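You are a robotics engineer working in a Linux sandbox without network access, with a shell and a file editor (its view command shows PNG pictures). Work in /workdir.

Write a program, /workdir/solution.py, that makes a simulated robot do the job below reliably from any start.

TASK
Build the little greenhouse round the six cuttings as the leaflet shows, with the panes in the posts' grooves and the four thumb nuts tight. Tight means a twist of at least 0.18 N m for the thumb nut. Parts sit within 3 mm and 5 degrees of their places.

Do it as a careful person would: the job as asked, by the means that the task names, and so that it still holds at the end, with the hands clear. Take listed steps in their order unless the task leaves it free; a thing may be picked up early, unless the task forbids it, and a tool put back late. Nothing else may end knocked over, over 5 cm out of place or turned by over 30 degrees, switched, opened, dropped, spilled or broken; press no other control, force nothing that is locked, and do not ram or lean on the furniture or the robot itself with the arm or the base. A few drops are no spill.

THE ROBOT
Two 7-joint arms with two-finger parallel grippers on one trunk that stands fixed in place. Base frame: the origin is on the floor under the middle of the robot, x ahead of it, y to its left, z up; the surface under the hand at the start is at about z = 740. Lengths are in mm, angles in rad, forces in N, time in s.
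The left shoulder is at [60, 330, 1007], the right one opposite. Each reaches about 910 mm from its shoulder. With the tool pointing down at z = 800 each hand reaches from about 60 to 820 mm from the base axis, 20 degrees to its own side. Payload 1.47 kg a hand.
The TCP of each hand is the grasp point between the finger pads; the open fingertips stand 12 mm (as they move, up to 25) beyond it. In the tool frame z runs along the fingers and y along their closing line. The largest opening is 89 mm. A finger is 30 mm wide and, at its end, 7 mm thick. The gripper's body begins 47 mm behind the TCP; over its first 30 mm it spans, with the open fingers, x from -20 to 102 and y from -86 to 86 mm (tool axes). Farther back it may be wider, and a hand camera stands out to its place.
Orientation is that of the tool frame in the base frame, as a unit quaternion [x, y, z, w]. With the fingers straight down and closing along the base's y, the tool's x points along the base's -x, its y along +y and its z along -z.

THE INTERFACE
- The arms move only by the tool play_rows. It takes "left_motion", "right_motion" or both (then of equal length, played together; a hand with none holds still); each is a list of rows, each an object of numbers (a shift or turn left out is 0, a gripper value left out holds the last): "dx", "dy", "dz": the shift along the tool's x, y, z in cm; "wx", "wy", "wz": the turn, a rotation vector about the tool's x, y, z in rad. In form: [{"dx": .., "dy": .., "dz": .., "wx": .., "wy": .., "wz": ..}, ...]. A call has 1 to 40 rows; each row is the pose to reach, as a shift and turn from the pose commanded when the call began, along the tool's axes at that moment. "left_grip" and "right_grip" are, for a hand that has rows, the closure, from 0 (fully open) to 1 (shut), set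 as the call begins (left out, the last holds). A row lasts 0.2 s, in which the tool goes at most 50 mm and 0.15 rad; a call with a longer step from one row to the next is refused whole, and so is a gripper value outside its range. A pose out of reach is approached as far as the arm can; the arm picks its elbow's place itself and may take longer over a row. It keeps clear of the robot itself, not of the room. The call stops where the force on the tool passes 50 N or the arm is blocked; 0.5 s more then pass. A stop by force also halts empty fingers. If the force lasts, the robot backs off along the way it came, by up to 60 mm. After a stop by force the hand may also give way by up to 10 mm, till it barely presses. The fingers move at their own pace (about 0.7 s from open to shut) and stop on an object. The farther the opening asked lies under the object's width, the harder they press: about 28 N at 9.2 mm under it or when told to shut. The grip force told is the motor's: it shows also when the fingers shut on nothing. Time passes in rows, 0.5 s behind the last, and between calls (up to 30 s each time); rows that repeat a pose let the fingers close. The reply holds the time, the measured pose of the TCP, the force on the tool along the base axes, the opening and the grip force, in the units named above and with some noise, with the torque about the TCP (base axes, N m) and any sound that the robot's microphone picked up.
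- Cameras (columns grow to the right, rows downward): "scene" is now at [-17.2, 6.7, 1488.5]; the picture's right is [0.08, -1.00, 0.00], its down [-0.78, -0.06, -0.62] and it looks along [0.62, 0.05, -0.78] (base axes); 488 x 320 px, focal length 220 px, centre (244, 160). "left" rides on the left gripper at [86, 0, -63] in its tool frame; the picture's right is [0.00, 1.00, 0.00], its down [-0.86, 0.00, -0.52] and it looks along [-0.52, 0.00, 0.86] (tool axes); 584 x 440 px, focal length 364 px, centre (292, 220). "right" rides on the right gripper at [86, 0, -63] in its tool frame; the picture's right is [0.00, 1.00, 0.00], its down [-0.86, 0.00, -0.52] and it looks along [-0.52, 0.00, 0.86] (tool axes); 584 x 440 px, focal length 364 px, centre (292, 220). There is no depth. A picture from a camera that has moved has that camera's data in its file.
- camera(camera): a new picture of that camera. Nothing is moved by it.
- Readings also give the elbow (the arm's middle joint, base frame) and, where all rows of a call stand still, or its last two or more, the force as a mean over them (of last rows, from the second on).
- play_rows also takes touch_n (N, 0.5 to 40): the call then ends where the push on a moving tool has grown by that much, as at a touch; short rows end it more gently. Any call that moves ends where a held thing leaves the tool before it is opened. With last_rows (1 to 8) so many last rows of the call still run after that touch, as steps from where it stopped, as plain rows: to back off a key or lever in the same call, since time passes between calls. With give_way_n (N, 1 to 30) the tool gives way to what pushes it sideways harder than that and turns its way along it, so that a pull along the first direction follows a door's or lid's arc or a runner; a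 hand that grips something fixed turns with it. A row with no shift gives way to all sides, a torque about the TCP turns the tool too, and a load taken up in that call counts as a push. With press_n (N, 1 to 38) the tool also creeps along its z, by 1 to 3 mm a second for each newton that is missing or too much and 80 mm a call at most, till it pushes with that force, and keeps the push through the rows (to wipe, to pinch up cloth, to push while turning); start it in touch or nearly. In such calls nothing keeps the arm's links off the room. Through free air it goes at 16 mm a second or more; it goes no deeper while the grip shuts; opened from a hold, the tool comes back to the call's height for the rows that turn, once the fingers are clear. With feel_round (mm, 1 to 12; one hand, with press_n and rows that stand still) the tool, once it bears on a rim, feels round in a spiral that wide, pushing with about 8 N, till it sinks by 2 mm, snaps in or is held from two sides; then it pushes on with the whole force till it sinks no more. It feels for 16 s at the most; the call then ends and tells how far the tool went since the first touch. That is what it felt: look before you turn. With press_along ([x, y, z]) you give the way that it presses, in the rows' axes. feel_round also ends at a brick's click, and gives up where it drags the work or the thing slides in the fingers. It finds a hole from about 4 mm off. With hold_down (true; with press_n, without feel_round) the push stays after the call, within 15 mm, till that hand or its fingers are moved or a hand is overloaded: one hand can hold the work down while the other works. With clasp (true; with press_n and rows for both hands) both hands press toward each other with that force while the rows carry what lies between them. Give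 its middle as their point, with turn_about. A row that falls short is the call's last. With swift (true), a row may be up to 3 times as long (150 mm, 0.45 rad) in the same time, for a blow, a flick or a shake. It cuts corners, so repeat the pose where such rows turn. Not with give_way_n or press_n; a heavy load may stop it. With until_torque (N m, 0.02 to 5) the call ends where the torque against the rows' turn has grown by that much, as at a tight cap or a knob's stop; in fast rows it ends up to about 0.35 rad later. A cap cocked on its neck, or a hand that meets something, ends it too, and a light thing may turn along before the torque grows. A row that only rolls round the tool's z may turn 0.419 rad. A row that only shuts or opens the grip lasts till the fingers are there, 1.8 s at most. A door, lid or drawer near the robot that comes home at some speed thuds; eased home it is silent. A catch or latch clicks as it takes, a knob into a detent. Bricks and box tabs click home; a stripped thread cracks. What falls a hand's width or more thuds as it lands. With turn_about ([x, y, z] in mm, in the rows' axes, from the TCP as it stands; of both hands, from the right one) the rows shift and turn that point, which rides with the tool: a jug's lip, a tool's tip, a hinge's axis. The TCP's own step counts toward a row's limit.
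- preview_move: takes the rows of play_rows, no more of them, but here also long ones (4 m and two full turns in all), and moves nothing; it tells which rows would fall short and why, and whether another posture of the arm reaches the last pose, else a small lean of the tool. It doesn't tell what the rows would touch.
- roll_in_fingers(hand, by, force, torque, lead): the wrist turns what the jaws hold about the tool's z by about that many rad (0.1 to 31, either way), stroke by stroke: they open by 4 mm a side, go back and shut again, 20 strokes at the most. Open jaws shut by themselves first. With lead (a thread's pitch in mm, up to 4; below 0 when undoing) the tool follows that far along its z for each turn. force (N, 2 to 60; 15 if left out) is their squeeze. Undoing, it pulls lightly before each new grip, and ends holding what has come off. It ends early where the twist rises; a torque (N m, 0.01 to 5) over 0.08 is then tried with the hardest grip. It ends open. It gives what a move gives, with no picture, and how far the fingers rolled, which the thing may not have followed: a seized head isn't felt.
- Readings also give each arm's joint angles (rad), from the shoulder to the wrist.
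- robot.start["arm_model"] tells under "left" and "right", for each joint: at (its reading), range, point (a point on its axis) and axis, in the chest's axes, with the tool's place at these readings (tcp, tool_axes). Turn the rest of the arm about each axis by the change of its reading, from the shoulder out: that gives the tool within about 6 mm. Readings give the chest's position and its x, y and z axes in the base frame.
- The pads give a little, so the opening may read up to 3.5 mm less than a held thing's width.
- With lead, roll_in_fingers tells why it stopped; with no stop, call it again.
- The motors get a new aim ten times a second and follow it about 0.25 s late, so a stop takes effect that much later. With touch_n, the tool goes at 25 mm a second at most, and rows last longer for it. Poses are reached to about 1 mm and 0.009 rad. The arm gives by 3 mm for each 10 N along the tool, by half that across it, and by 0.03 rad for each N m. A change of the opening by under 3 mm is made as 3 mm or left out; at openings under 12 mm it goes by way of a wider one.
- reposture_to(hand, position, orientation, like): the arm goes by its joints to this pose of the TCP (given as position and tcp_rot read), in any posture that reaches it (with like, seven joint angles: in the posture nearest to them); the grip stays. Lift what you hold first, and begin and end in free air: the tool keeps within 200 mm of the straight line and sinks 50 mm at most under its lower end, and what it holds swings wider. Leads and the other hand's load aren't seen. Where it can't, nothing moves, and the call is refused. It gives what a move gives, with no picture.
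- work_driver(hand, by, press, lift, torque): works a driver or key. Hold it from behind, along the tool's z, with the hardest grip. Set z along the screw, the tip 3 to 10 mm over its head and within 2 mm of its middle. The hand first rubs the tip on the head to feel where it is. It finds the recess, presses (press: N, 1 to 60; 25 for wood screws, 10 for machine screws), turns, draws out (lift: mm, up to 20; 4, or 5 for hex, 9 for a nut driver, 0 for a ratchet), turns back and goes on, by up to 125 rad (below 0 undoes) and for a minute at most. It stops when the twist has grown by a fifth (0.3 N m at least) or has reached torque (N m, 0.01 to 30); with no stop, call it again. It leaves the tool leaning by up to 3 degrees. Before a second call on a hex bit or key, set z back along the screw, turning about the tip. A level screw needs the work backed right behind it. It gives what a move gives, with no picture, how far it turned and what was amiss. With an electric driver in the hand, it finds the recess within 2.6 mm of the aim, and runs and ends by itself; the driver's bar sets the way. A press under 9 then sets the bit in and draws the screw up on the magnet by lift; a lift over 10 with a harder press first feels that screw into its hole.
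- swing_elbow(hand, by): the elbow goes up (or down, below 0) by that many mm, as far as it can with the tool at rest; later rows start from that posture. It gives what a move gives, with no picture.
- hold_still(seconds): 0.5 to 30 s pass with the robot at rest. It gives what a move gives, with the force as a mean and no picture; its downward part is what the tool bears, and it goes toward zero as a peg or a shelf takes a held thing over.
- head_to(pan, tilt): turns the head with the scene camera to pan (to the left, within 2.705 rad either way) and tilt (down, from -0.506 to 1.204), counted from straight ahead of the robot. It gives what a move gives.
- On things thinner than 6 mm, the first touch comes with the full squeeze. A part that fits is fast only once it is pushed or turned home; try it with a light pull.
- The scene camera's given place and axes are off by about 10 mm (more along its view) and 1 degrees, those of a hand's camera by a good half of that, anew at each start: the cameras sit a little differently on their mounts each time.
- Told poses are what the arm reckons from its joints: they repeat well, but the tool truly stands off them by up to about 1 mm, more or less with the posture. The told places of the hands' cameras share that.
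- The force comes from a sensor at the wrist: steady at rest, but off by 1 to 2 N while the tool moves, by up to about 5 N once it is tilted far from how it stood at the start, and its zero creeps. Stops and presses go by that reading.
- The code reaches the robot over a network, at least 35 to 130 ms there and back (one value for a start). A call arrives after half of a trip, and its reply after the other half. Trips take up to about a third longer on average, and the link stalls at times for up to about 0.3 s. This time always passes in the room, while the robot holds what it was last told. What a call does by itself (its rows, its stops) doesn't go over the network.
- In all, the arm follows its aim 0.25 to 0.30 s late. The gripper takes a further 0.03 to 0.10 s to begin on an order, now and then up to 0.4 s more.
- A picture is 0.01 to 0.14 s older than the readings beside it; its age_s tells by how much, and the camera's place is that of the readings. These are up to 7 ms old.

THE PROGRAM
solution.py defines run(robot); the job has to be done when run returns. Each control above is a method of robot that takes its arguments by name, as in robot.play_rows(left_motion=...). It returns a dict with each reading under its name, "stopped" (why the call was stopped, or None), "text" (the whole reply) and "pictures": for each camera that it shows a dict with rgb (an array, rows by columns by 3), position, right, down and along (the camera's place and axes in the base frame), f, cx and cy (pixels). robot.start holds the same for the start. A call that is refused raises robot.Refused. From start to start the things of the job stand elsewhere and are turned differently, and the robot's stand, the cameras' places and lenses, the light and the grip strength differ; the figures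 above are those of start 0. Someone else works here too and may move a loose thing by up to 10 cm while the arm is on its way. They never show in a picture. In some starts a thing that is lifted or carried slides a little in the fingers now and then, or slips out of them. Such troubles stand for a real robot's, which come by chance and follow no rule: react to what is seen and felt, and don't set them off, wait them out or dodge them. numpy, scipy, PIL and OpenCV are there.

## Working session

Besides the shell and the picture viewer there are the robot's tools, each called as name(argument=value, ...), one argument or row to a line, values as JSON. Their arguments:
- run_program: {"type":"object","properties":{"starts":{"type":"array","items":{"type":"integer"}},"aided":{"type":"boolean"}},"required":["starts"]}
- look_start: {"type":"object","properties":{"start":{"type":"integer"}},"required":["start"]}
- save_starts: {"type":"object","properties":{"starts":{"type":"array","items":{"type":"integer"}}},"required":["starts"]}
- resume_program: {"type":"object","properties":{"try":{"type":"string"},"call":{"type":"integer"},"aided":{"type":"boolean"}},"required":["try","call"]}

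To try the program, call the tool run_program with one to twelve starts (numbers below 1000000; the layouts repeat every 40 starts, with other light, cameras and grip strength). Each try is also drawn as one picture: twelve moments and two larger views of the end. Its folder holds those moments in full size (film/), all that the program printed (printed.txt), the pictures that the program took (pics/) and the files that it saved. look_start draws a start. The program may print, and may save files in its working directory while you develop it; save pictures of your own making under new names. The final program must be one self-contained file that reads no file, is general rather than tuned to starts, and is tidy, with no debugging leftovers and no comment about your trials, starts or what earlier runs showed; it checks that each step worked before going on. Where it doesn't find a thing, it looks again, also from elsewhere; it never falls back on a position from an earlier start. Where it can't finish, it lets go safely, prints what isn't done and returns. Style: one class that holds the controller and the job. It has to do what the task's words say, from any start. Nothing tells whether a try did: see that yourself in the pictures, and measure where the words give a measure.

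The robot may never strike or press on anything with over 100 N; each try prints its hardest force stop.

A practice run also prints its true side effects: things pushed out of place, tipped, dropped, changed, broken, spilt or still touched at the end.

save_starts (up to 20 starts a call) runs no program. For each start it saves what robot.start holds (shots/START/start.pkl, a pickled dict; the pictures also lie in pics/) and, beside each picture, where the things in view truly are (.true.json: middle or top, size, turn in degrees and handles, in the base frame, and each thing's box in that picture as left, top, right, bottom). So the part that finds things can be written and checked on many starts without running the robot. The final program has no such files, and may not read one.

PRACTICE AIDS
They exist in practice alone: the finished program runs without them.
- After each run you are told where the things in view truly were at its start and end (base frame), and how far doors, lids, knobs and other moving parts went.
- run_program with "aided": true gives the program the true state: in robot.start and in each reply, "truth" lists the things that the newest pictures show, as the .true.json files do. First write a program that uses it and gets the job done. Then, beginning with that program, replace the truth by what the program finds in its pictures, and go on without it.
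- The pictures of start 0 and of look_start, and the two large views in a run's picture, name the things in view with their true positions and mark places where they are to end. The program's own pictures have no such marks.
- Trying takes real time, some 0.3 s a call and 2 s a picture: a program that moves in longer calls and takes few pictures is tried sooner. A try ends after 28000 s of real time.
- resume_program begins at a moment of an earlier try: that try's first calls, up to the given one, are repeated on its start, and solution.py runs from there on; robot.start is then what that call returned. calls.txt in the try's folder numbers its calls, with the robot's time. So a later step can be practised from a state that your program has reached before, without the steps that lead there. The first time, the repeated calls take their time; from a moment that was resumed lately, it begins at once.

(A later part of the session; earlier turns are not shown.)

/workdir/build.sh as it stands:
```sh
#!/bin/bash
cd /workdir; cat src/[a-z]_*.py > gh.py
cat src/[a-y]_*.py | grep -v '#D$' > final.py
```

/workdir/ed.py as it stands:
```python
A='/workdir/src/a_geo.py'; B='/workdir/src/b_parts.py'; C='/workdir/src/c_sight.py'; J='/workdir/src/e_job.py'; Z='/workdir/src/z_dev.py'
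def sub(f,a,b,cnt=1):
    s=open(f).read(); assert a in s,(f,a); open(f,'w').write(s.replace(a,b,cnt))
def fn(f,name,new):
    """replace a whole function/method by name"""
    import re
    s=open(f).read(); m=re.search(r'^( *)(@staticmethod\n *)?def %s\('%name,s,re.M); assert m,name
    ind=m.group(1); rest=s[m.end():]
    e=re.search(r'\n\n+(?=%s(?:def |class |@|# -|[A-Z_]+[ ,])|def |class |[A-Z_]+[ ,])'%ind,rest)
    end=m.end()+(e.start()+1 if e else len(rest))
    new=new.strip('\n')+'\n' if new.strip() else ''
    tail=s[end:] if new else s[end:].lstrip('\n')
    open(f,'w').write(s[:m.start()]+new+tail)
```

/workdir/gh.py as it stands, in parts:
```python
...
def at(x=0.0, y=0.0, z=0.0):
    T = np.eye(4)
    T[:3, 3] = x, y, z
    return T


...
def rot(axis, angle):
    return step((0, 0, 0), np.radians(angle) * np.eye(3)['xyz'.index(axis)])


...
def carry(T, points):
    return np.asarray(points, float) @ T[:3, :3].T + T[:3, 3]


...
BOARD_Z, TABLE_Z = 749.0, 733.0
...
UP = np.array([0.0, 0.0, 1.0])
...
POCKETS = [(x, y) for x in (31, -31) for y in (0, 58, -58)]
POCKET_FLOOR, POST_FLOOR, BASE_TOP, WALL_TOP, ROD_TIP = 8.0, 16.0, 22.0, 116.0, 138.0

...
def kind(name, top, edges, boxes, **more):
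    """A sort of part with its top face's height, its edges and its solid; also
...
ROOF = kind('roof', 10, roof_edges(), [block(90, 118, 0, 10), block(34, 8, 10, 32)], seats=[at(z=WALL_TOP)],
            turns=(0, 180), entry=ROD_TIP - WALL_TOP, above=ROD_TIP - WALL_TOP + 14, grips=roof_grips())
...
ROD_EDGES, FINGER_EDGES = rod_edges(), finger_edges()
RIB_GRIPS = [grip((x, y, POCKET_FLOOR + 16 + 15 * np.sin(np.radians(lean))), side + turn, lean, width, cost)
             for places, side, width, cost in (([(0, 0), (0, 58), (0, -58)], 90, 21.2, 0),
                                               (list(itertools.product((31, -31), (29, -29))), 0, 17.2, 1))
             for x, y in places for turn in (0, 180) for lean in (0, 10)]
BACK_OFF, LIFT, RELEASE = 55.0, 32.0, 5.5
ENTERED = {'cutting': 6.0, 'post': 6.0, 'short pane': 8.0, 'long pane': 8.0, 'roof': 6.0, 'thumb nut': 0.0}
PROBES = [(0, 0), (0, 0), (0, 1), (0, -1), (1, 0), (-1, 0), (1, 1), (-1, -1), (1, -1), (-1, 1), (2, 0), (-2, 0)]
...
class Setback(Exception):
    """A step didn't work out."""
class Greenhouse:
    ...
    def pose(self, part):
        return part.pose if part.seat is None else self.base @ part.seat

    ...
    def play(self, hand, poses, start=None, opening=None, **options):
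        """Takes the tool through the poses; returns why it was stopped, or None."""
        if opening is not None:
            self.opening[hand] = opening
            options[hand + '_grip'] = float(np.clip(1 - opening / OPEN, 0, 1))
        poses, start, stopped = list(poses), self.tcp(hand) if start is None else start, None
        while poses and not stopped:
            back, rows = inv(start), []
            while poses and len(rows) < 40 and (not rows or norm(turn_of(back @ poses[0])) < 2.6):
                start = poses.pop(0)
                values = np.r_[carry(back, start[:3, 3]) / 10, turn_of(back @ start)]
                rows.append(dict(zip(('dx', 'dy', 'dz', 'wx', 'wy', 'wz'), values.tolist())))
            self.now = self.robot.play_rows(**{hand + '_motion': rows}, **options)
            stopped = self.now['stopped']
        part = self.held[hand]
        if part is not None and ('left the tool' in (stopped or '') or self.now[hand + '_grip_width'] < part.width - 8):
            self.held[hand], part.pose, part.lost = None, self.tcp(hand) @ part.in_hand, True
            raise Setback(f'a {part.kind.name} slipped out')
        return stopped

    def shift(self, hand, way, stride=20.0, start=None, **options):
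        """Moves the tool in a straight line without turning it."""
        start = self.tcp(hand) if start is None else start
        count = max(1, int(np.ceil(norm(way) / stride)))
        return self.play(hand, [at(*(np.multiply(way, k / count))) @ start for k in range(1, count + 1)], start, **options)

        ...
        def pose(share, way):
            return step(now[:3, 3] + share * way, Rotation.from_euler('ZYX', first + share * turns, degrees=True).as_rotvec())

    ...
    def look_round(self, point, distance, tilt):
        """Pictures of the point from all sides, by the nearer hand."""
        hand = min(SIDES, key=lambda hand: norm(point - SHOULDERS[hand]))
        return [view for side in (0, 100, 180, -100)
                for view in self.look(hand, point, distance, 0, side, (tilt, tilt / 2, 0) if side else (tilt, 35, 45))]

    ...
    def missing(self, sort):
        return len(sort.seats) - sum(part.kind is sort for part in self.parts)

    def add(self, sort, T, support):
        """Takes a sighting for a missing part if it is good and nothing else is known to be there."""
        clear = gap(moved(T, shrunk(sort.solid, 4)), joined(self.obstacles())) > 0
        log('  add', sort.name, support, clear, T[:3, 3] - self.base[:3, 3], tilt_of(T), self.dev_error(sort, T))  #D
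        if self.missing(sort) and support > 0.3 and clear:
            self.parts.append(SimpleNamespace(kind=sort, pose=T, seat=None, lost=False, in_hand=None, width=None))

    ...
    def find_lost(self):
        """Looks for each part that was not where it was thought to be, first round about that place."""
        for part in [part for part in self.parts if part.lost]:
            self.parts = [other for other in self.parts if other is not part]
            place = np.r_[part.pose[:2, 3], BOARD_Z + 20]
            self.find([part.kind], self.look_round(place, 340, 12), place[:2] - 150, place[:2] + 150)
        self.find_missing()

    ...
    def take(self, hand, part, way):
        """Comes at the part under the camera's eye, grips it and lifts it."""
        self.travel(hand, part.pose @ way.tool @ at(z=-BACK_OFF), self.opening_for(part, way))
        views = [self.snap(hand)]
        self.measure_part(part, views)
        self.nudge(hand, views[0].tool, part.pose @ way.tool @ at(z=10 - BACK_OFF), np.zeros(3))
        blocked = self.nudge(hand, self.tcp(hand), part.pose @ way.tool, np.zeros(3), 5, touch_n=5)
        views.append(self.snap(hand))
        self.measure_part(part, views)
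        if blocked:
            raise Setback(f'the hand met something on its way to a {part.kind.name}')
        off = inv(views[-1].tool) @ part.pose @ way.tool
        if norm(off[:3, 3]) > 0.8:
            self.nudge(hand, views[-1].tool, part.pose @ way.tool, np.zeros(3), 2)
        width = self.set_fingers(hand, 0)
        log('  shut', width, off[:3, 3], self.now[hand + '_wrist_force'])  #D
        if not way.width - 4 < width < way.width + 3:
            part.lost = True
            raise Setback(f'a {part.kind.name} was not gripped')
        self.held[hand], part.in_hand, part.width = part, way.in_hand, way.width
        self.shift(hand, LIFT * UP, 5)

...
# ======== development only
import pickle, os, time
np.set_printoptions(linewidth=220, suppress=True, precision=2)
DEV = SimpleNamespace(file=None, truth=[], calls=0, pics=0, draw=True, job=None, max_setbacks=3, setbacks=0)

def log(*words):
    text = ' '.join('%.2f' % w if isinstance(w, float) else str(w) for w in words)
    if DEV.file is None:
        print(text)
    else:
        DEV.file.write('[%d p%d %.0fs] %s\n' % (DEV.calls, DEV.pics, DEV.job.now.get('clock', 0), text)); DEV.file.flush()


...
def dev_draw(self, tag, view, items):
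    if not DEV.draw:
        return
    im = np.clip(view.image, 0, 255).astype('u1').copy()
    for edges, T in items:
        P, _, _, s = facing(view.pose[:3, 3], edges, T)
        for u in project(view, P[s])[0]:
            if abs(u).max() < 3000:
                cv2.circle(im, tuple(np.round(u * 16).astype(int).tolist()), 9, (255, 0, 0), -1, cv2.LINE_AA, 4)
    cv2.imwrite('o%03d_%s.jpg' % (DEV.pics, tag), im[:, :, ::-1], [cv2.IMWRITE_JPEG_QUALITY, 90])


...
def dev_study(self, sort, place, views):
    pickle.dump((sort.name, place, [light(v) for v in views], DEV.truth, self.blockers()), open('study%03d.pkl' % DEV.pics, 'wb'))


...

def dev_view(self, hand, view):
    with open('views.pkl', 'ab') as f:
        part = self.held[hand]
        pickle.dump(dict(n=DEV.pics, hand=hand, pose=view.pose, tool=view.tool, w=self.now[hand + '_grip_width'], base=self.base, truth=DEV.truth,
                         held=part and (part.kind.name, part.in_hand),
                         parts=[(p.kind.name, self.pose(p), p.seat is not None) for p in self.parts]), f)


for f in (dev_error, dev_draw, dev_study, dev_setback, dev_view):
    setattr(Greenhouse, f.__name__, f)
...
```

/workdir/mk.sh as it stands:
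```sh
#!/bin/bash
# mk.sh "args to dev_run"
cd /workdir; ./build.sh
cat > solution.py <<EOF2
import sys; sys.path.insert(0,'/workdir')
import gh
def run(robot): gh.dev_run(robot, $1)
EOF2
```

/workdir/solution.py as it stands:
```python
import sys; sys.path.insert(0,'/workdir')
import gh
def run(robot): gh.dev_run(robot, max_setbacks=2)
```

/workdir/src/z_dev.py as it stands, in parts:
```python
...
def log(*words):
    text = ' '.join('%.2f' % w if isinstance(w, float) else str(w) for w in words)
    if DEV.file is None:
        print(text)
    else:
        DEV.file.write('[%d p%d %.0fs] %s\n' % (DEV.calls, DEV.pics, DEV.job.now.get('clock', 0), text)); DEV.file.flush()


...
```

```bash
cd /workdir; grep -v "add .* False\|add .* 0\.[012]" runs/016_start21/log.txt | cut -c1-175 | head -150
```

```text
[16 p6 30s] calibrate left 5 0.32 [666.02  16.2  749.7 ]
[37 p16 62s] calibrate right 5 0.22 [665.28  16.61 748.94]
[47 p21 74s] board [-204. -448.] [352. 448.] [164.    -0.17   0.  ] 212.00
[47 p21 74s]   add long pane 0.65 True [ 120.44 -299.67    0.53] 0.36 err [0.4 1.9 0.5] yaw 0 tilt 0/0
[53 p24 91s]   add cutting 0.41 True [ -68.99 -475.74  -12.16] 1.84 err [-0.4  0.7 -3.2] yaw 2 tilt 2/0
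[53 p24 91s] == stage 0 done; cpu 12
[56 p25 98s]   base 0.90 [ 0.12 -0.72  0.92] [665.4   15.88 749.92] 0.21
[59 p25 106s]   drawn 21.60 None [4.7, -0.3, 4.7]
[62 p26 110s]   base 0.90 [ 0.42 -0.28  0.29] [625.02  16.41 750.21] 0.50
[62 p26 110s] == stage 1 done; cpu 0
[62 p26 110s] move cutting left seat 0.84 0.00 [-144.8  -178.93   -0.96] [30.99  0.26  8.02]
[64 p27 115s]   measure cutting 0.05 0.06 [-3.3  -1.16 -0.04] err far
[64 p27 115s] SETBACK a cutting is not where it was
[71 p30 124s] move cutting right seat 0.84 0.00 [ -28.73 -475.54  -13.37] [30.99  0.26  8.02]
[73 p31 128s]   measure cutting 0.51 0.55 [ 0.4  -0.47  1.35] err [-0.2  0.3 -1.8] yaw -1 tilt 2/0
[76 p32 132s]   measure cutting 0.44 0.50 [ 0.38 -0.46 -0.02] err [-0.2 -0.  -1.8] yaw -0 tilt 1/0
[78 p32 135s]   shut 45.20 [ 0.58  1.05 -0.69] [0.0, -0.1, 0.4]
[81 p33 141s]   grip cutting 0.19 [ 0.74 -0.24 -0.47] [ 0.13 -2.77 -0.01]
[81 p33 141s]   base 0.81 [-0.87 -0.01 -1.89] [624.14  16.4  748.32] 0.33
[81 p33 141s]   off [-2.32  0.87 61.19] [-0.09  2.36  0.33]
[83 p34 144s]   grip cutting 0.20 [ 1.05  0.22 -0.47] [ 0.08 -1.71 -0.05]
[83 p34 144s]   base 0.81 [ 0.06  0.   -0.01] [624.21  16.4  748.31] 0.31
[83 p34 144s]   off [-1.02 -0.41 19.2 ] [0.   1.68 0.02]
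[85 p35 145s]   grip cutting 0.23 [-0.14 -0.17 -0.2 ] [0.05 1.13 0.03]
[85 p35 145s]   base 0.82 [-0.01 -0.01  0.04] [624.2   16.39 748.35] 0.31
[85 p35 145s]   off [ 0.58 -0.24 18.32] [ 0.05 -0.61 -0.03]
[87 p35 148s]   enter stopped in row 8 (right hand): the force on the tool changed by as much as was asked; the commanded pose now lies on the row's line, as far along as the 
[89 p36 149s]   grip cutting 0.23 [0.04 0.16 0.29] [ 0.13 -0.92 -0.  ]
[89 p36 149s]   base 0.82 [-0.03  0.01  0.06] [624.17  16.41 748.41] 0.31
[89 p36 149s]   off [-0.47 -0.38 17.35] [ 0.23  0.79 -0.01]
[91 p36 153s]   enter stopped in row 8 (right hand): the force on the tool changed by as much as was asked; the commanded pose now lies on the row's line, as far along as the 
[93 p37 154s]   grip cutting 0.23 [-0.23 -0.05 -0.2 ] [ 0.1   0.95 -0.02]
[93 p37 154s]   base 0.82 [ 0.04  0.   -0.09] [624.21  16.41 748.33] 0.31
[93 p37 154s]   off [ 1.08 -1.13 17.62] [ 0.31 -1.18  0.04]
[95 p38 155s]   grip cutting 0.22 [ 0.12 -0.19  0.41] [ 0.17 -0.73 -0.05]
[95 p38 155s]   base 0.82 [-0.02 -0.01  0.07] [624.19  16.4  748.4 ] 0.32
[95 p38 155s]   off [-0.13  0.98 17.18] [-0.04  0.25  0.09]
[97 p39 156s]   grip cutting 0.25 [-0.42  0.27 -0.49] [ 0.01  1.12 -0.05]
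[97 p39 156s]   base 0.82 [-0.03 -0.03 -0.07] [624.16  16.37 748.33] 0.31
[97 p39 156s]   off [ 0.18 -0.36 18.44] [-0.03 -0.88  0.15]
[99 p39 159s]   enter stopped in row 8 (right hand): the force on the tool changed by as much as was asked; the commanded pose now lies on the row's line, as far along as the 
[101 p40 160s]   grip cutting 0.24 [0.57 0.02 0.28] [ 0.09 -1.39 -0.1 ]
[101 p40 160s]   base 0.82 [0.02 0.03 0.01] [624.18  16.4  748.33] 0.31
[101 p40 160s]   off [ 0.09  1.64 16.5 ] [0.04 1.55 0.23]
[103 p41 162s]   grip cutting 0.21 [-0.41  0.02 -0.23] [ 0.04  1.23 -0.  ]
[103 p41 162s]   base 0.82 [-0.01 -0.03 -0.02] [624.17  16.37 748.31] 0.31
[103 p41 162s]   off [ 0.75 -0.9  18.35] [ 0.07 -1.13  0.24]
[105 p42 163s]   grip cutting 0.25 [ 0.04 -0.02 -0.04] [ 0.03 -0.07 -0.  ]
[105 p42 163s]   base 0.82 [0.02 0.02 0.07] [624.19  16.4  748.39] 0.31
[105 p42 163s]   off [ 0.07  0.65 18.  ] [0.11 0.   0.23]
[107 p42 167s]   enter stopped in row 9 (right hand): the force on the tool changed by as much as was asked; the commanded pose now lies on the row's line, as far along as the
[108 p42 168s]   seated stopped in row 4 (right hand): the force on the tool changed by as much as was asked; the commanded pose now lies on the row's line, as far along as th
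[111 p43 171s]   truth err [-0.9  0.4 -6.6] yaw 0 tilt 0/0
[111 p43 171s] move cutting right seat 0.93 0.06 [ -40.18 -305.09    0.04] [-31.01  -0.2    7.97]
[113 p44 174s]   measure cutting 0.63 0.65 [ 0.3  -0.68  0.23] err [ 1.2  0.6 -0.3] yaw 0 tilt 0/0
[116 p45 178s]   measure cutting 0.51 0.42 [-0.04 -0.07 -0.74] err [ 1.   0.5 -1.1] yaw 0 tilt 0/0
[118 p45 181s]   shut 45.20 [0.63 0.38 1.12] [-0.2, 0.5, 0.4]
[121 p46 186s]   grip cutting 0.46 [-0.11  0.03  0.61] [ 0.09 -0.67  0.04]
[121 p46 186s]   base 0.74 [0.18 0.17 0.  ] [624.37  16.57 748.39] 0.33
[121 p46 186s]   off [ 0.09  0.32 58.62] [ 0.21  0.75 -0.06]
[123 p47 188s]   grip cutting 0.44 [ 0.01  0.01 -0.03] [ 0.14 -0.01  0.05]
[123 p47 188s]   base 0.72 [-0.06 -0.05  0.03] [624.31  16.52 748.42] 0.34
[123 p47 188s]   off [ 0.28  0.27 17.81] [ 0.33  0.31 -0.12]
[125 p47 192s]   enter None 7.64 [0.0, 0.2, 0.1] [-0.02, 0.01, 0.0]
[126 p47 193s]   seated stopped in row 3 (right hand): the force on the tool changed by as much as was asked; the commanded pose now lies on the row's line, as far along as th
[129 p48 196s]   truth err [ 0.3 -0.8 -6.6] yaw 0 tilt 0/0
[129 p48 196s] move cutting right seat 1.16 0.06 [  59.15 -417.81   -0.04] [-31.35  57.79   8.16]
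[131 p49 200s]   measure cutting 0.63 0.64 [ 0.13 -0.19  0.21] err [ 0.6  1.5 -0.4] yaw -0 tilt 0/0
[134 p50 204s]   measure cutting 0.47 0.40 [-0.28 -0.52 -0.75] err [ 0.5  1.3 -1.2] yaw -0 tilt 0/0
[136 p50 207s]   shut 45.20 [-1.    1.16 -0.38] [0.3, 0.3, 0.7]
[138 p50 209s]     stop play_rows stopped in row 6 (right hand): the held thing left the tool; the commanded pose is now the measured one
[138 p50 211s] SETBACK a cutting slipped out
[146 p53 220s] move cutting right seat 1.19 0.06 [  51.83 -409.76    0.52] [-31.35  57.79   8.16]
[148 p54 223s]   measure cutting 0.65 0.65 [ 0.04  0.52 -0.29] err [ 0.1  1.1 -0.4] yaw 0 tilt 0/0
[151 p55 227s]   measure cutting 0.52 0.40 [-0.08 -0.24 -0.89] err [ 0.   0.8 -1.2] yaw 0 tilt 0/0
[153 p55 230s]   shut 45.20 [-0.95  1.12  0.28] [0.0, 0.1, 0.8]
[156 p56 237s]   grip cutting 0.33 [-0.44  0.01  0.73] [-0.21 -0.19  0.06]
[156 p56 237s]   base 0.77 [0.27 0.06 0.03] [624.58  16.58 748.45] 0.32
[156 p56 237s]   off [-0.07  0.57 59.81] [-0.54 -0.16 -0.02]
[158 p57 239s]   grip cutting 0.36 [-0.08 -0.01  0.06] [-0.09 -0.07  0.06]
[158 p57 239s]   base 0.74 [ 0.03 -0.03 -0.19] [624.6   16.56 748.26] 0.33
[158 p57 239s]   off [-0.51 -0.   17.12] [-0.15 -0.13 -0.07]
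[160 p57 242s]   enter None 7.40 [-0.1, 0.1, 0.3] [-0.02, -0.01, 0.01]
[161 p57 244s]   seated stopped in row 3 (right hand): the force on the tool changed by as much as was asked; the commanded pose now lies on the row's line, as far along as th
[164 p58 247s]   truth err [ 0.1  1.3 -6.7] yaw 0 tilt 0/0
[164 p58 247s] move cutting left seat 1.21 0.00 [ -87.7  -178.74    0.77] [-30.68 -58.19   7.81]
[167 p59 256s]   measure cutting 0.69 0.70 [ 0.15 -1.79  0.9 ] err [ 0.  -1.   0.9] yaw 1 tilt 0/0
[170 p60 260s]   measure cutting 0.65 0.63 [-0.16  0.18 -0.6 ] err [-0.1 -0.9  0.3] yaw 1 tilt 0/0
[172 p60 263s]   shut 45.20 [ 0.01 -0.15  2.01] [0.4, 0.2, 0.0]
[175 p61 269s]   grip cutting 0.49 [-0.   -0.08  0.45] [ 0.39  0.09 -0.06]
[175 p61 269s]   base 0.82 [ 0.1  -0.11  1.84] [624.7   16.44 750.1 ] 0.49
[175 p61 269s]   off [-0.52  0.89 57.97] [-0.31 -0.03 -0.07]
[177 p62 271s]   grip cutting 0.51 [ 0.16  0.05 -0.13] [0.07 0.15 0.06]
[177 p62 271s]   base 0.77 [-0.03  0.03  0.1 ] [624.67  16.47 750.2 ] 0.49
[177 p62 271s]   off [-0.24  0.27 18.14] [ 0.06  0.12 -0.15]
[178 p62 273s]   enter None 7.76 [0.0, 0.1, -0.2] [-0.03, 0.0, 0.01]
[179 p62 274s]   seated stopped in row 3 (left hand): the force on the tool changed by as much as was asked; the commanded pose now lies on the row's line, as far along as the
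[182 p63 277s]   truth err [ 0.1  0.1 -4.9] yaw 0 tilt 0/0
[182 p63 277s] move cutting right seat 2.35 0.70 [-115.77 -267.15   -0.95] [ 31.49 -57.74   7.97]
[185 p64 285s]   measure cutting 0.58 0.58 [-0.37 -0.63 -0.54] err [ 1.3  0.7 -0.3] yaw 0 tilt 0/0
[188 p65 289s]   measure cutting 0.53 0.58 [-0.14 -0.13 -1.14] err [ 1.2  0.5 -1.4] yaw 0 tilt 0/0
[190 p65 292s]   shut 45.60 [0.26 0.78 0.08] [-0.1, 0.4, 0.7]
[193 p66 299s]   grip cutting 0.27 [0.09 0.03 4.28] [ 0.17 -0.62 -0.12]
[193 p66 299s]   base 0.68 [-0.33 -0.07 -1.73] [624.34  16.4  748.47] 0.34
[193 p66 299s]   off [-0.43 -0.27 56.  ] [0.39 0.39 0.08]
[195 p67 301s]   grip cutting 0.38 [-0.05 -0.13  0.22] [ 0.52  0.55 -0.25]
[195 p67 301s]   base 0.56 [-0.04 -0.04  0.16] [624.3   16.36 748.63] 0.38
[195 p67 301s]   off [ 0.18  0.33 17.7 ] [ 0.55 -0.6   0.32]
[197 p67 305s]   enter None 8.08 [0.0, 0.4, 1.2] [-0.08, 0.02, 0.0]
[198 p67 306s]   seated stopped in row 3 (right hand): the force on the tool changed by as much as was asked; the commanded pose now lies on the row's line, as far along as th
[201 p68 309s]   truth err [-0.5  1.4 -6.4] yaw 0 tilt 0/0
[201 p68 309s] move cutting right seat 3.14 0.76 [-109.53 -339.82    0.14] [30.58 58.18  8.28]
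[203 p69 314s]   measure cutting 0.60 0.60 [ 0.93 -0.75 -0.08] err [ 1.5  0.8 -0.3] yaw -0 tilt 0/0
[206 p70 318s]   measure cutting 0.55 0.60 [-0.33 -0.31 -0.84] err [ 1.1  0.5 -1.2] yaw 0 tilt 0/0
[208 p70 320s]   shut 45.60 [ 0.18  0.63 -0.8 ] [0.2, 0.3, 0.9]
[211 p71 328s]   grip cutting 0.38 [-0.14 -0.04  0.55] [0.01 0.26 0.08]
[211 p71 328s]   base 0.71 [ 0.49 -0.07 -0.26] [624.79  16.29 748.37] 0.30
[211 p71 328s]   off [ 0.23 -0.03 59.61] [-0.05 -0.4  -0.1 ]
[213 p72 330s]   grip cutting 0.45 [ 0.05  0.   -0.03] [ 0.   -0.02  0.02]
[213 p72 330s]   base 0.65 [-0.22 -0.07 -0.37] [624.57  16.22 748.  ] 0.31
[213 p72 330s]   off [ 0.29  0.61 17.59] [-0.05  0.14 -0.1 ]
[215 p72 333s]   enter None 7.48 [-0.1, 0.4, 0.6] [-0.07, -0.01, 0.01]
[216 p72 334s]   seated stopped in row 3 (right hand): the force on the tool changed by as much as was asked; the commanded pose now lies on the row's line, as far along as th
[219 p73 337s]   truth err [-0.8  0.3 -6.9] yaw 0 tilt 0/0
[219 p73 337s] == stage 2 done; cpu 5
[219 p73 337s] move thumb nut right park 4.77 1.00 [  83.83 -159.39    0.97] [-137.61 -181.93    1.  ]
[221 p74 341s]   measure thumb nut 0.77 0.77 [-0.26 -1.08 -0.09] err far
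[224 p75 345s]   measure thumb nut 0.72 0.70 [ 0.07 -0.03 -0.01] err far
[226 p75 347s]   shut 26.80 [ 0.5   0.59 -1.26] [-0.1, 0.3, 0.7]
[229 p76 353s]   grip thumb nut 0.76 [-1.23 -0.04  1.69] [-0.03 -0.31 -0.  ]
[229 p76 353s]   off [-1.71 -1.88 27.9 ] [-0.03  0.08  0.  ]
[231 p76 357s]   parked -0.70
[234 p77 360s]   measure thumb nut 0.83 0.86 [1.47 0.68 0.09] err far
[234 p77 360s] move post left seat 0.84 0.00 [-93.77 342.31   1.34] [ 74.41 103.39  16.24]
[237 p78 365s]   measure post 0.84 0.84 [-1.43 -0.08 -0.33] err [-0.7  0.4  0. ] yaw 0 tilt 0/0
[240 p79 369s]   measure post 0.79 0.74 [0.06 0.   0.09] err [-0.6  0.4  0.1] yaw 0 tilt 0/0
[241 p79 371s]   shut 24.00 [-0.58  0.09 -0.05] [-0.1, 0.0, 0.3]
[243 p79 373s]     stop play_rows stopped in row 11 (left hand): the held thing left the tool; the commanded pose is now the measured one
[243 p79 376s] SETBACK a post slipped out
Traceback (most recent call last):
  File "/workdir/gh.py", line 1383, in work_off
    self.carry_out(move)
    ~~~~~~~~~~~~~~^^^^^^
  File "/workdir/gh.py", line 1344, in carry_out
    self.insert(hand, goal.pose)
    ~~~~~~~~~~~^^^^^^^^^^^^^^^^^
  File "/workdir/gh.py", line 1301, in insert
    self.travel(hand, above)
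    ~~~~~~~~~~~^^^^^^^^^^^^^
  File "/workdir/gh.py", line 911, in travel
```

View /workdir/runs/016_start21/film.png

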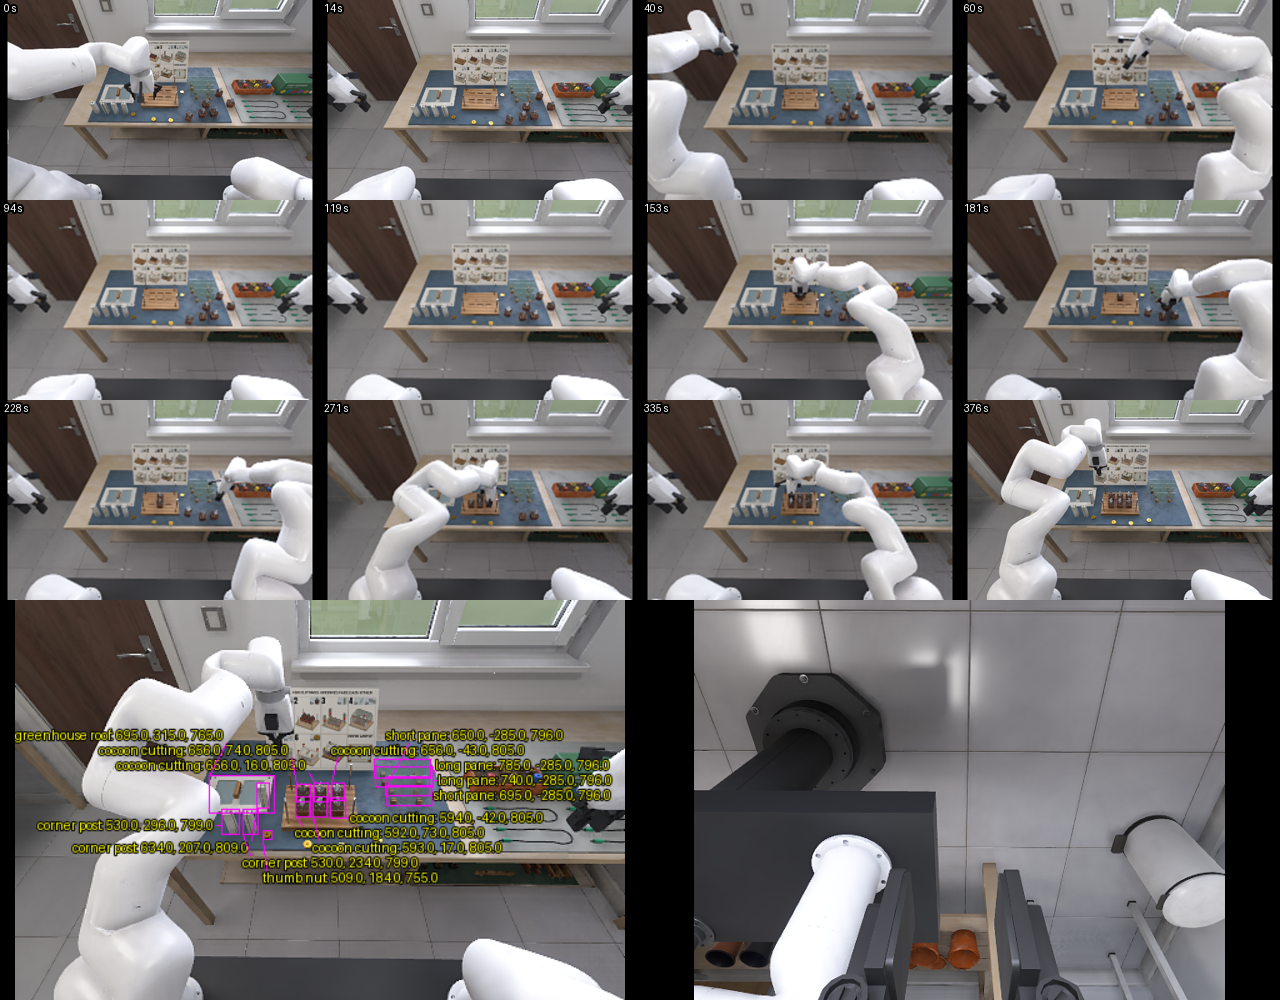

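```bash
cd /workdir
cat > m.py <<'E'
import sys,glob,cv2,numpy as np
run=glob.glob('/workdir/runs/%03d_*%s'%(int(sys.argv[1].split(':')[0]),sys.argv[1].split(':')[1] if ':' in sys.argv[1] else ''))[0]; ims=[]
for a in sys.argv[2:]:
    f=(sorted(glob.glob(run+'/o%03d_*.jpg'%int(a[1:]))) if a[0]=='o' else [])or sorted(glob.glob(run+'/pics/%03d_*.png'%int(a.lstrip('o'))))
    im=cv2.imread(f[0]); im=cv2.resize(im,(584,440)); cv2.putText(im,a,(4,16),0,.55,(0,255,255),2); ims.append(im)
c=3 if len(ims)!=4 else 2
while len(ims)%c and len(ims)>c: ims.append(0*ims[0])
cv2.imwrite('/workdir/v/a.png',np.vstack([np.hstack(ims[i:i+c]) for i in range(0,len(ims),c)]))
E
ls runs/016_start21/pics | sed -n '60,66p'; python3 m.py 16 o32 o34 o67 o75 o76 o79
```

```text
079_left.png
083_right.json
083_right.png
085_right.json
085_right.png
087_right.json
087_right.png
```

View /workdir/v/a.png

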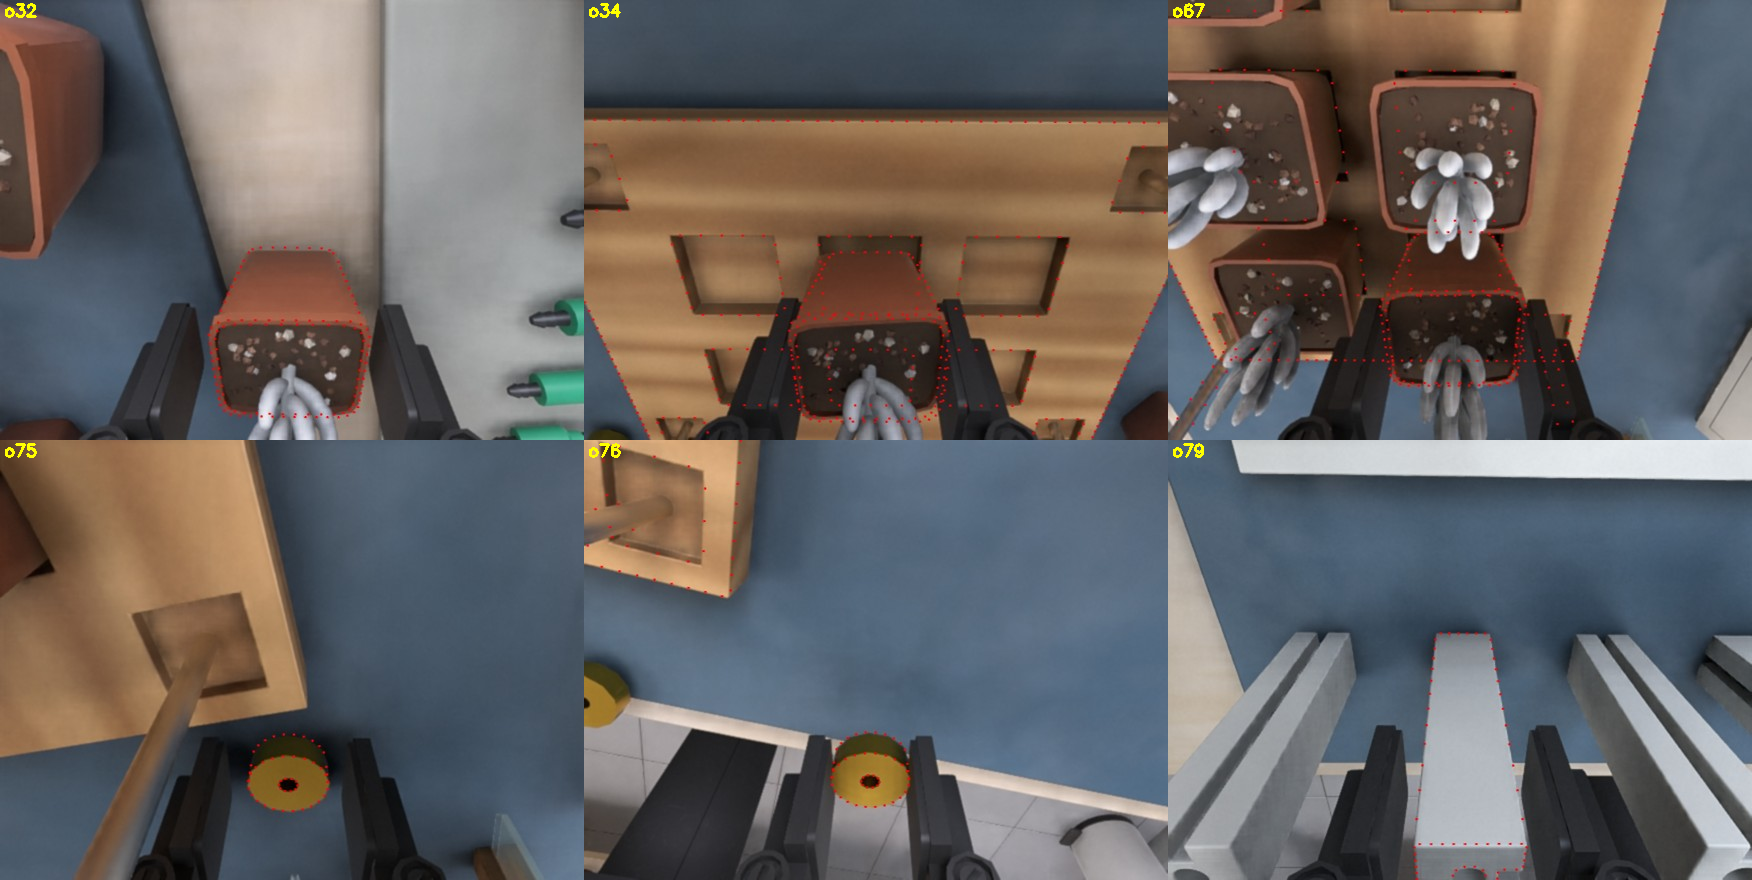

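```bash
cd /workdir; python3 - <<'E'
from ed import *
sub(B,"ROD_TIP = 8.0,","ROD_TIP = 14.0,")
sub(B,"POCKET_FLOOR + 16 + 15 * np.sin(np.radians(lean))), side + turn, lean, width, cost)","POCKET_FLOOR + 2 + 15 * np.sin(np.radians(lean))), side + turn, lean, width, cost, 0)")
sub(B,"for lean in (0, 10)]","for lean in (0, 5)]")
sub(B,"'cutting': 6.0","'cutting': 4.5")
sub(Z,"(DEV.pics, tag)","(DEV.calls, tag)")
sub(Z,"% DEV.pics, 'wb')","% DEV.calls, 'wb')")
sub(Z,"dict(n=DEV.pics,","dict(n=DEV.calls,")
sub(Z,"'[%d p%d %.0fs] %s\\n' % (DEV.calls, DEV.pics, DEV.job.now.get('clock', 0), text)","'%d %.0fs %s\\n' % (DEV.calls, DEV.job.now.get('clock', 0), text)")
sub(Z,"    if DEV.file is None:","    text = re.sub(r'stopped in row (\\d+) \\(\\w+ hand\\): the force on the tool changed[^\\[]*?(line[^\\[]*?)?(?= -?\\d|$| \\[)', r'touch@\\1', text)\n    text = re.sub(r' +', ' ', text).replace('[ ', '[').replace(' ]', ']')\n    if DEV.file is None:")
sub(Z,"import pickle, os, time","import pickle, os, time, re")
sub(J,"            raise Setback(f'a {part.kind.name} slipped out')","            log('SLIP', part.kind.name, part.pose[:3, 3], 'since', self.now['clock'] - DEV.t_shut, 'from', DEV.p_shut)  #D\n            raise Setback(f'a {part.kind.name} slipped out')")
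sub(J,"        self.shift(hand, LIFT * UP, 5)","        DEV.t_shut, DEV.p_shut = self.now['clock'], part.pose[:3, 3].copy()  #D\n        self.shift(hand, LIFT * UP, 5)")
sub(J,"        for part in [part for part in self.parts if part.lost]:\n","        self.dev_refind()  #D\n        for part in [part for part in self.parts if part.lost]:\n")
sub(Z,"def dev_view(",'''def dev_refind(self):
    for part in [p for p in self.parts if p.lost and DEV.truth]:
        k = part.kind
        views = self.look_round(np.r_[part.pose[:2, 3], BOARD_Z + 20], 300, 20)
        dev_study(self, k, part.pose[:3, 3], views)
        others = [carry(self.pose(p), [0, 0, {'cutting': 42, 'roof': 16}.get(k.name, k.top / 2)]) for p in self.parts if p.kind is k and p is not part]
        near = [t for t in DEV.truth if k.name in t['name'] and all(norm(c - t['centre']) > 12 for c in others) and norm((t['centre'] - part.pose[:3, 3])[:2]) < 200]
        log('TRUE', [(t['centre'], t['yaw'], t['tilt']) for t in near])
        if near and near[0]['tilt'] < 4 and DEV.cheat:
            t = near[0]
            part.pose, part.lost = at(*t['centre']) @ rot('z', t['yaw'] - 90 * (k is ROOF)) @ at(z=-t['size'][2] / 2), False


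def dev_view(''')
sub(Z,"dev_setback, dev_view)","dev_setback, dev_view, dev_refind)")
sub(Z,"max_setbacks=3,","max_setbacks=3, cheat=True,")
sub(J,"        log('  add',","        support > 0.3 and self.missing(sort) and log('  add',")
sub('m.py',"'/pics/%03d_*.png'","'/pics/%03d_*.png'")
E
./mk.sh "max_setbacks=7"
```

```text
(no output)
```

run_program(
  starts=[31,32,38,61],
  aided=true,
)

```text
start 31: the program ran to its end; ended at 515 s after 358 calls; force stops 0; side effects: gh pane3 is still touched; picture: runs/017_start31/film.png
truly, at the start (base frame, mm): cocoon cutting middle [413.0, -290.0, 791.0], turned -136.0 degrees; cocoon cutting middle [469.0, -369.0, 791.0], turned 75.0 degrees; cocoon cutting middle [382.0, -411.0, 791.0], turned -18.0 degrees; cocoon cutting middle [420.0, 8.0, 791.0], turned 67.0 degrees; cocoon cutting middle [767.0, -333.0, 791.0], turned 89.0 degrees; cocoon cutting middle [560.0, -407.0, 791.0], turned -170.0 degrees; corner post middle [430.0, 420.0, 799.0], turned 0.0 degrees; corner post middle [430.0, 358.0, 799.0], turned -180.0 degrees; corner post middle [430.0, 296.0, 799.0], turned -90.0 degrees; corner post middle [430.0, 234.0, 799.0], turned 90.0 degrees; long pane middle [685.0, -285.0, 796.0], turned -90.0 degrees; long pane middle [640.0, -285.0, 796.0], turned -90.0 degrees; short pane middle [595.0, -285.0, 796.0], turned -90.0 degrees; short pane middle [550.0, -285.0, 796.0], turned -90.0 degrees; greenhouse roof middle [604.0, 396.0, 765.0], turned 135.0 degrees; thumb nut middle [522.0, 200.0, 755.0], turned -5.0 degrees
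truly, at the end (base frame, mm): cocoon cutting middle [531.0, -42.0, 805.0], turned 179.0 degrees; cocoon cutting middle [534.0, 16.0, 805.0], turned 89.0 degrees; cocoon cutting middle [595.0, -44.0, 805.0], turned 89.0 degrees; cocoon cutting middle [594.0, 14.0, 805.0], turned 89.0 degrees; cocoon cutting middle [533.0, 73.0, 805.0], turned 179.0 degrees; cocoon cutting middle [597.0, 72.0, 805.0], turned -1.0 degrees; corner post middle [638.0, -89.0, 821.0], turned 89.0 degrees; corner post middle [640.0, 117.0, 821.0], turned 180.0 degrees; corner post middle [490.0, 119.0, 816.0], turned -91.0 degrees; corner post middle [488.0, -87.0, 816.0], turned 2.0 degrees; long pane middle [685.0, -285.0, 796.0], turned -90.0 degrees; long pane middle [640.0, -285.0, 796.0], turned -90.0 degrees; short pane middle [595.0, -285.0, 796.0], turned -90.0 degrees; short pane middle [564.0, -80.0, 914.0], turned 175.0 degrees; greenhouse roof middle [604.0, 396.0, 765.0], turned 135.0 degrees; thumb nut middle [522.0, 200.0, 755.0], turned -5.0 degrees
Setback: a cutting is not where it was
Setback: a short pane does not go into its seat
FAILED Setback('a short pane does not go into its seat')

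start 32: the program ran to its end; ended at 528 s after 359 calls; force stops 0; side effects: gh pane3 is still touched; picture: runs/017_start32/film.png
truly, at the start (base frame, mm): cocoon cutting middle [412.0, -206.0, 791.0], turned -74.0 degrees; cocoon cutting middle [385.0, -291.0, 791.0], turned -36.0 degrees; cocoon cutting middle [378.0, -466.0, 791.0], turned 148.0 degrees; cocoon cutting middle [584.0, -219.0, 791.0], turned 37.0 degrees; cocoon cutting middle [481.0, -282.0, 791.0], turned -124.0 degrees; cocoon cutting middle [457.0, -450.0, 791.0], turned -44.0 degrees; corner post middle [430.0, 370.0, 799.0], turned 0.0 degrees; corner post middle [430.0, 308.0, 799.0], turned -180.0 degrees; corner post middle [430.0, 246.0, 799.0], turned -90.0 degrees; corner post middle [430.0, 184.0, 799.0], turned 90.0 degrees; long pane middle [685.0, -335.0, 796.0], turned -90.0 degrees; long pane middle [640.0, -335.0, 796.0], turned -90.0 degrees; short pane middle [595.0, -335.0, 796.0], turned -90.0 degrees; short pane middle [550.0, -335.0, 796.0], turned -90.0 degrees; greenhouse roof middle [597.0, 301.0, 765.0], turned 9.0 degrees; thumb nut middle [651.0, 153.0, 755.0], turned -74.0 degrees
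truly, at the end (base frame, mm): cocoon cutting middle [594.0, -36.0, 805.0], turned -92.0 degrees; cocoon cutting middle [532.0, -93.0, 805.0], turned -91.0 degrees; cocoon cutting middle [594.0, -94.0, 805.0], turned -91.0 degrees; cocoon cutting middle [595.0, 20.0, 805.0], turned 89.0 degrees; cocoon cutting middle [532.0, 21.0, 805.0], turned -1.0 degrees; cocoon cutting middle [532.0, -35.0, 805.0], turned -1.0 degrees; corner post middle [636.0, -140.0, 816.0], turned 90.0 degrees; corner post middle [640.0, 65.0, 816.0], turned 179.0 degrees; corner post middle [490.0, 69.0, 821.0], turned -91.0 degrees; corner post middle [486.0, -138.0, 816.0], turned -3.0 degrees; long pane middle [685.0, -335.0, 796.0], turned -90.0 degrees; long pane middle [640.0, -335.0, 796.0], turned -90.0 degrees; short pane middle [595.0, -335.0, 796.0], turned -90.0 degrees; short pane middle [553.0, -135.0, 911.0], turned 5.0 degrees; greenhouse roof middle [597.0, 301.0, 765.0], turned 9.0 degrees; thumb nut middle [651.0, 153.0, 755.0], turned -74.0 degrees
Setback: a short pane does not go into its seat
FAILED Setback('a short pane does not go into its seat')

start 38: the program ran to its end; ended at 840 s after 463 calls; force stops 0; side effects: gh nut3 is still touched; picture: runs/017_start38/film.png
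truly, at the start (base frame, mm): cocoon cutting middle [393.0, -245.0, 791.0], turned -70.0 degrees; cocoon cutting middle [372.0, -355.0, 791.0], turned 27.0 degrees; cocoon cutting middle [405.0, -425.0, 791.0], turned 90.0 degrees; cocoon cutting middle [481.0, -221.0, 791.0], turned 67.0 degrees; cocoon cutting middle [468.0, -320.0, 791.0], turned 69.0 degrees; cocoon cutting middle [532.0, -474.0, 791.0], turned 42.0 degrees; corner post middle [430.0, 370.0, 799.0], turned 0.0 degrees; corner post middle [430.0, 308.0, 799.0], turned -180.0 degrees; corner post middle [430.0, 246.0, 799.0], turned -90.0 degrees; corner post middle [430.0, 184.0, 799.0], turned 90.0 degrees; long pane middle [685.0, -335.0, 796.0], turned -90.0 degrees; long pane middle [640.0, -335.0, 796.0], turned -90.0 degrees; short pane middle [595.0, -335.0, 796.0], turned -90.0 degrees; short pane middle [550.0, -335.0, 796.0], turned -90.0 degrees; greenhouse roof middle [649.0, 335.0, 765.0], turned 38.0 degrees; thumb nut middle [486.0, 152.0, 755.0], turned 29.0 degrees
truly, at the end (base frame, mm): cocoon cutting middle [596.0, -34.0, 805.0], turned -90.0 degrees; cocoon cutting middle [597.0, -92.0, 805.0], turned 0.0 degrees; cocoon cutting middle [597.0, 23.0, 805.0], turned 180.0 degrees; cocoon cutting middle [534.0, -92.0, 805.0], turned 90.0 degrees; cocoon cutting middle [534.0, 23.0, 805.0], turned 180.0 degrees; cocoon cutting middle [534.0, -34.0, 805.0], turned 90.0 degrees; corner post middle [640.0, -138.0, 821.0], turned 90.0 degrees; corner post middle [641.0, 69.0, 816.0], turned -180.0 degrees; corner post middle [490.0, 69.0, 816.0], turned -90.0 degrees; corner post middle [490.0, -137.0, 816.0], turned 0.0 degrees; long pane middle [489.0, -34.0, 818.0],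 turned 90.0 degrees; long pane middle [641.0, -33.0, 818.0], turned 90.0 degrees; short pane middle [565.0, -137.0, 818.0], turned 0.0 degrees; greenhouse roof middle [565.0, -34.0, 885.0], turned 90.0 degrees; thumb nut middle [483.0, -251.0, 755.0], turned 167.0 degrees; thumb nut middle [711.0, -124.0, 757.0], turned -120.0 degrees
ok

start 61: the program ran to its end; ended at 20 s after 14 calls; force stops 0; side effects: none; picture: runs/017_start61/film.png
truly, at the start (base frame, mm): cocoon cutting middle [479.0, -164.0, 791.0], turned 158.0 degrees; cocoon cutting middle [598.0, -460.0, 782.0], turned -7.0 degrees; cocoon cutting middle [683.0, -403.0, 791.0], turned -113.0 degrees; cocoon cutting middle [507.0, -252.0, 791.0], turned -86.0 degrees; cocoon cutting middle [583.0, -290.0, 791.0], turned -90.0 degrees; cocoon cutting middle [514.0, -325.0, 791.0], turned 93.0 degrees; corner post middle [530.0, 420.0, 799.0], turned 0.0 degrees; corner post middle [530.0, 358.0, 799.0], turned -180.0 degrees; corner post middle [530.0, 296.0, 799.0], turned -90.0 degrees; corner post middle [530.0, 234.0, 799.0], turned 90.0 degrees; long pane middle [785.0, -285.0, 796.0], turned -90.0 degrees; long pane middle [740.0, -285.0, 796.0], turned -90.0 degrees; short pane middle [695.0, -285.0, 796.0], turned -90.0 degrees; short pane middle [650.0, -285.0, 796.0], turned -90.0 degrees; greenhouse roof middle [695.0, 315.0, 765.0], turned -90.0 degrees; thumb nut middle [509.0, 184.0, 755.0], turned -15.0 degrees
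truly, at the end (base frame, mm): cocoon cutting middle [479.0, -164.0, 791.0], turned 158.0 degrees; cocoon cutting middle [598.0, -460.0, 782.0], turned -7.0 degrees; cocoon cutting middle [683.0, -403.0, 791.0], turned -113.0 degrees; cocoon cutting middle [507.0, -252.0, 791.0], turned -86.0 degrees; cocoon cutting middle [583.0, -290.0, 791.0], turned -90.0 degrees; cocoon cutting middle [514.0, -325.0, 791.0], turned 93.0 degrees; corner post middle [530.0, 420.0, 799.0], turned 0.0 degrees; corner post middle [530.0, 358.0, 799.0], turned -180.0 degrees; corner post middle [530.0, 296.0, 799.0], turned -90.0 degrees; corner post middle [530.0, 234.0, 799.0], turned 90.0 degrees; long pane middle [785.0, -285.0, 796.0], turned -90.0 degrees; long pane middle [740.0, -285.0, 796.0], turned -90.0 degrees; short pane middle [695.0, -285.0, 796.0], turned -90.0 degrees; short pane middle [650.0, -285.0, 796.0], turned -90.0 degrees; greenhouse roof middle [695.0, 315.0, 765.0], turned -90.0 degrees; thumb nut middle [509.0, 184.0, 755.0], turned -15.0 degrees
FAILED Setback('the base was not found')
```

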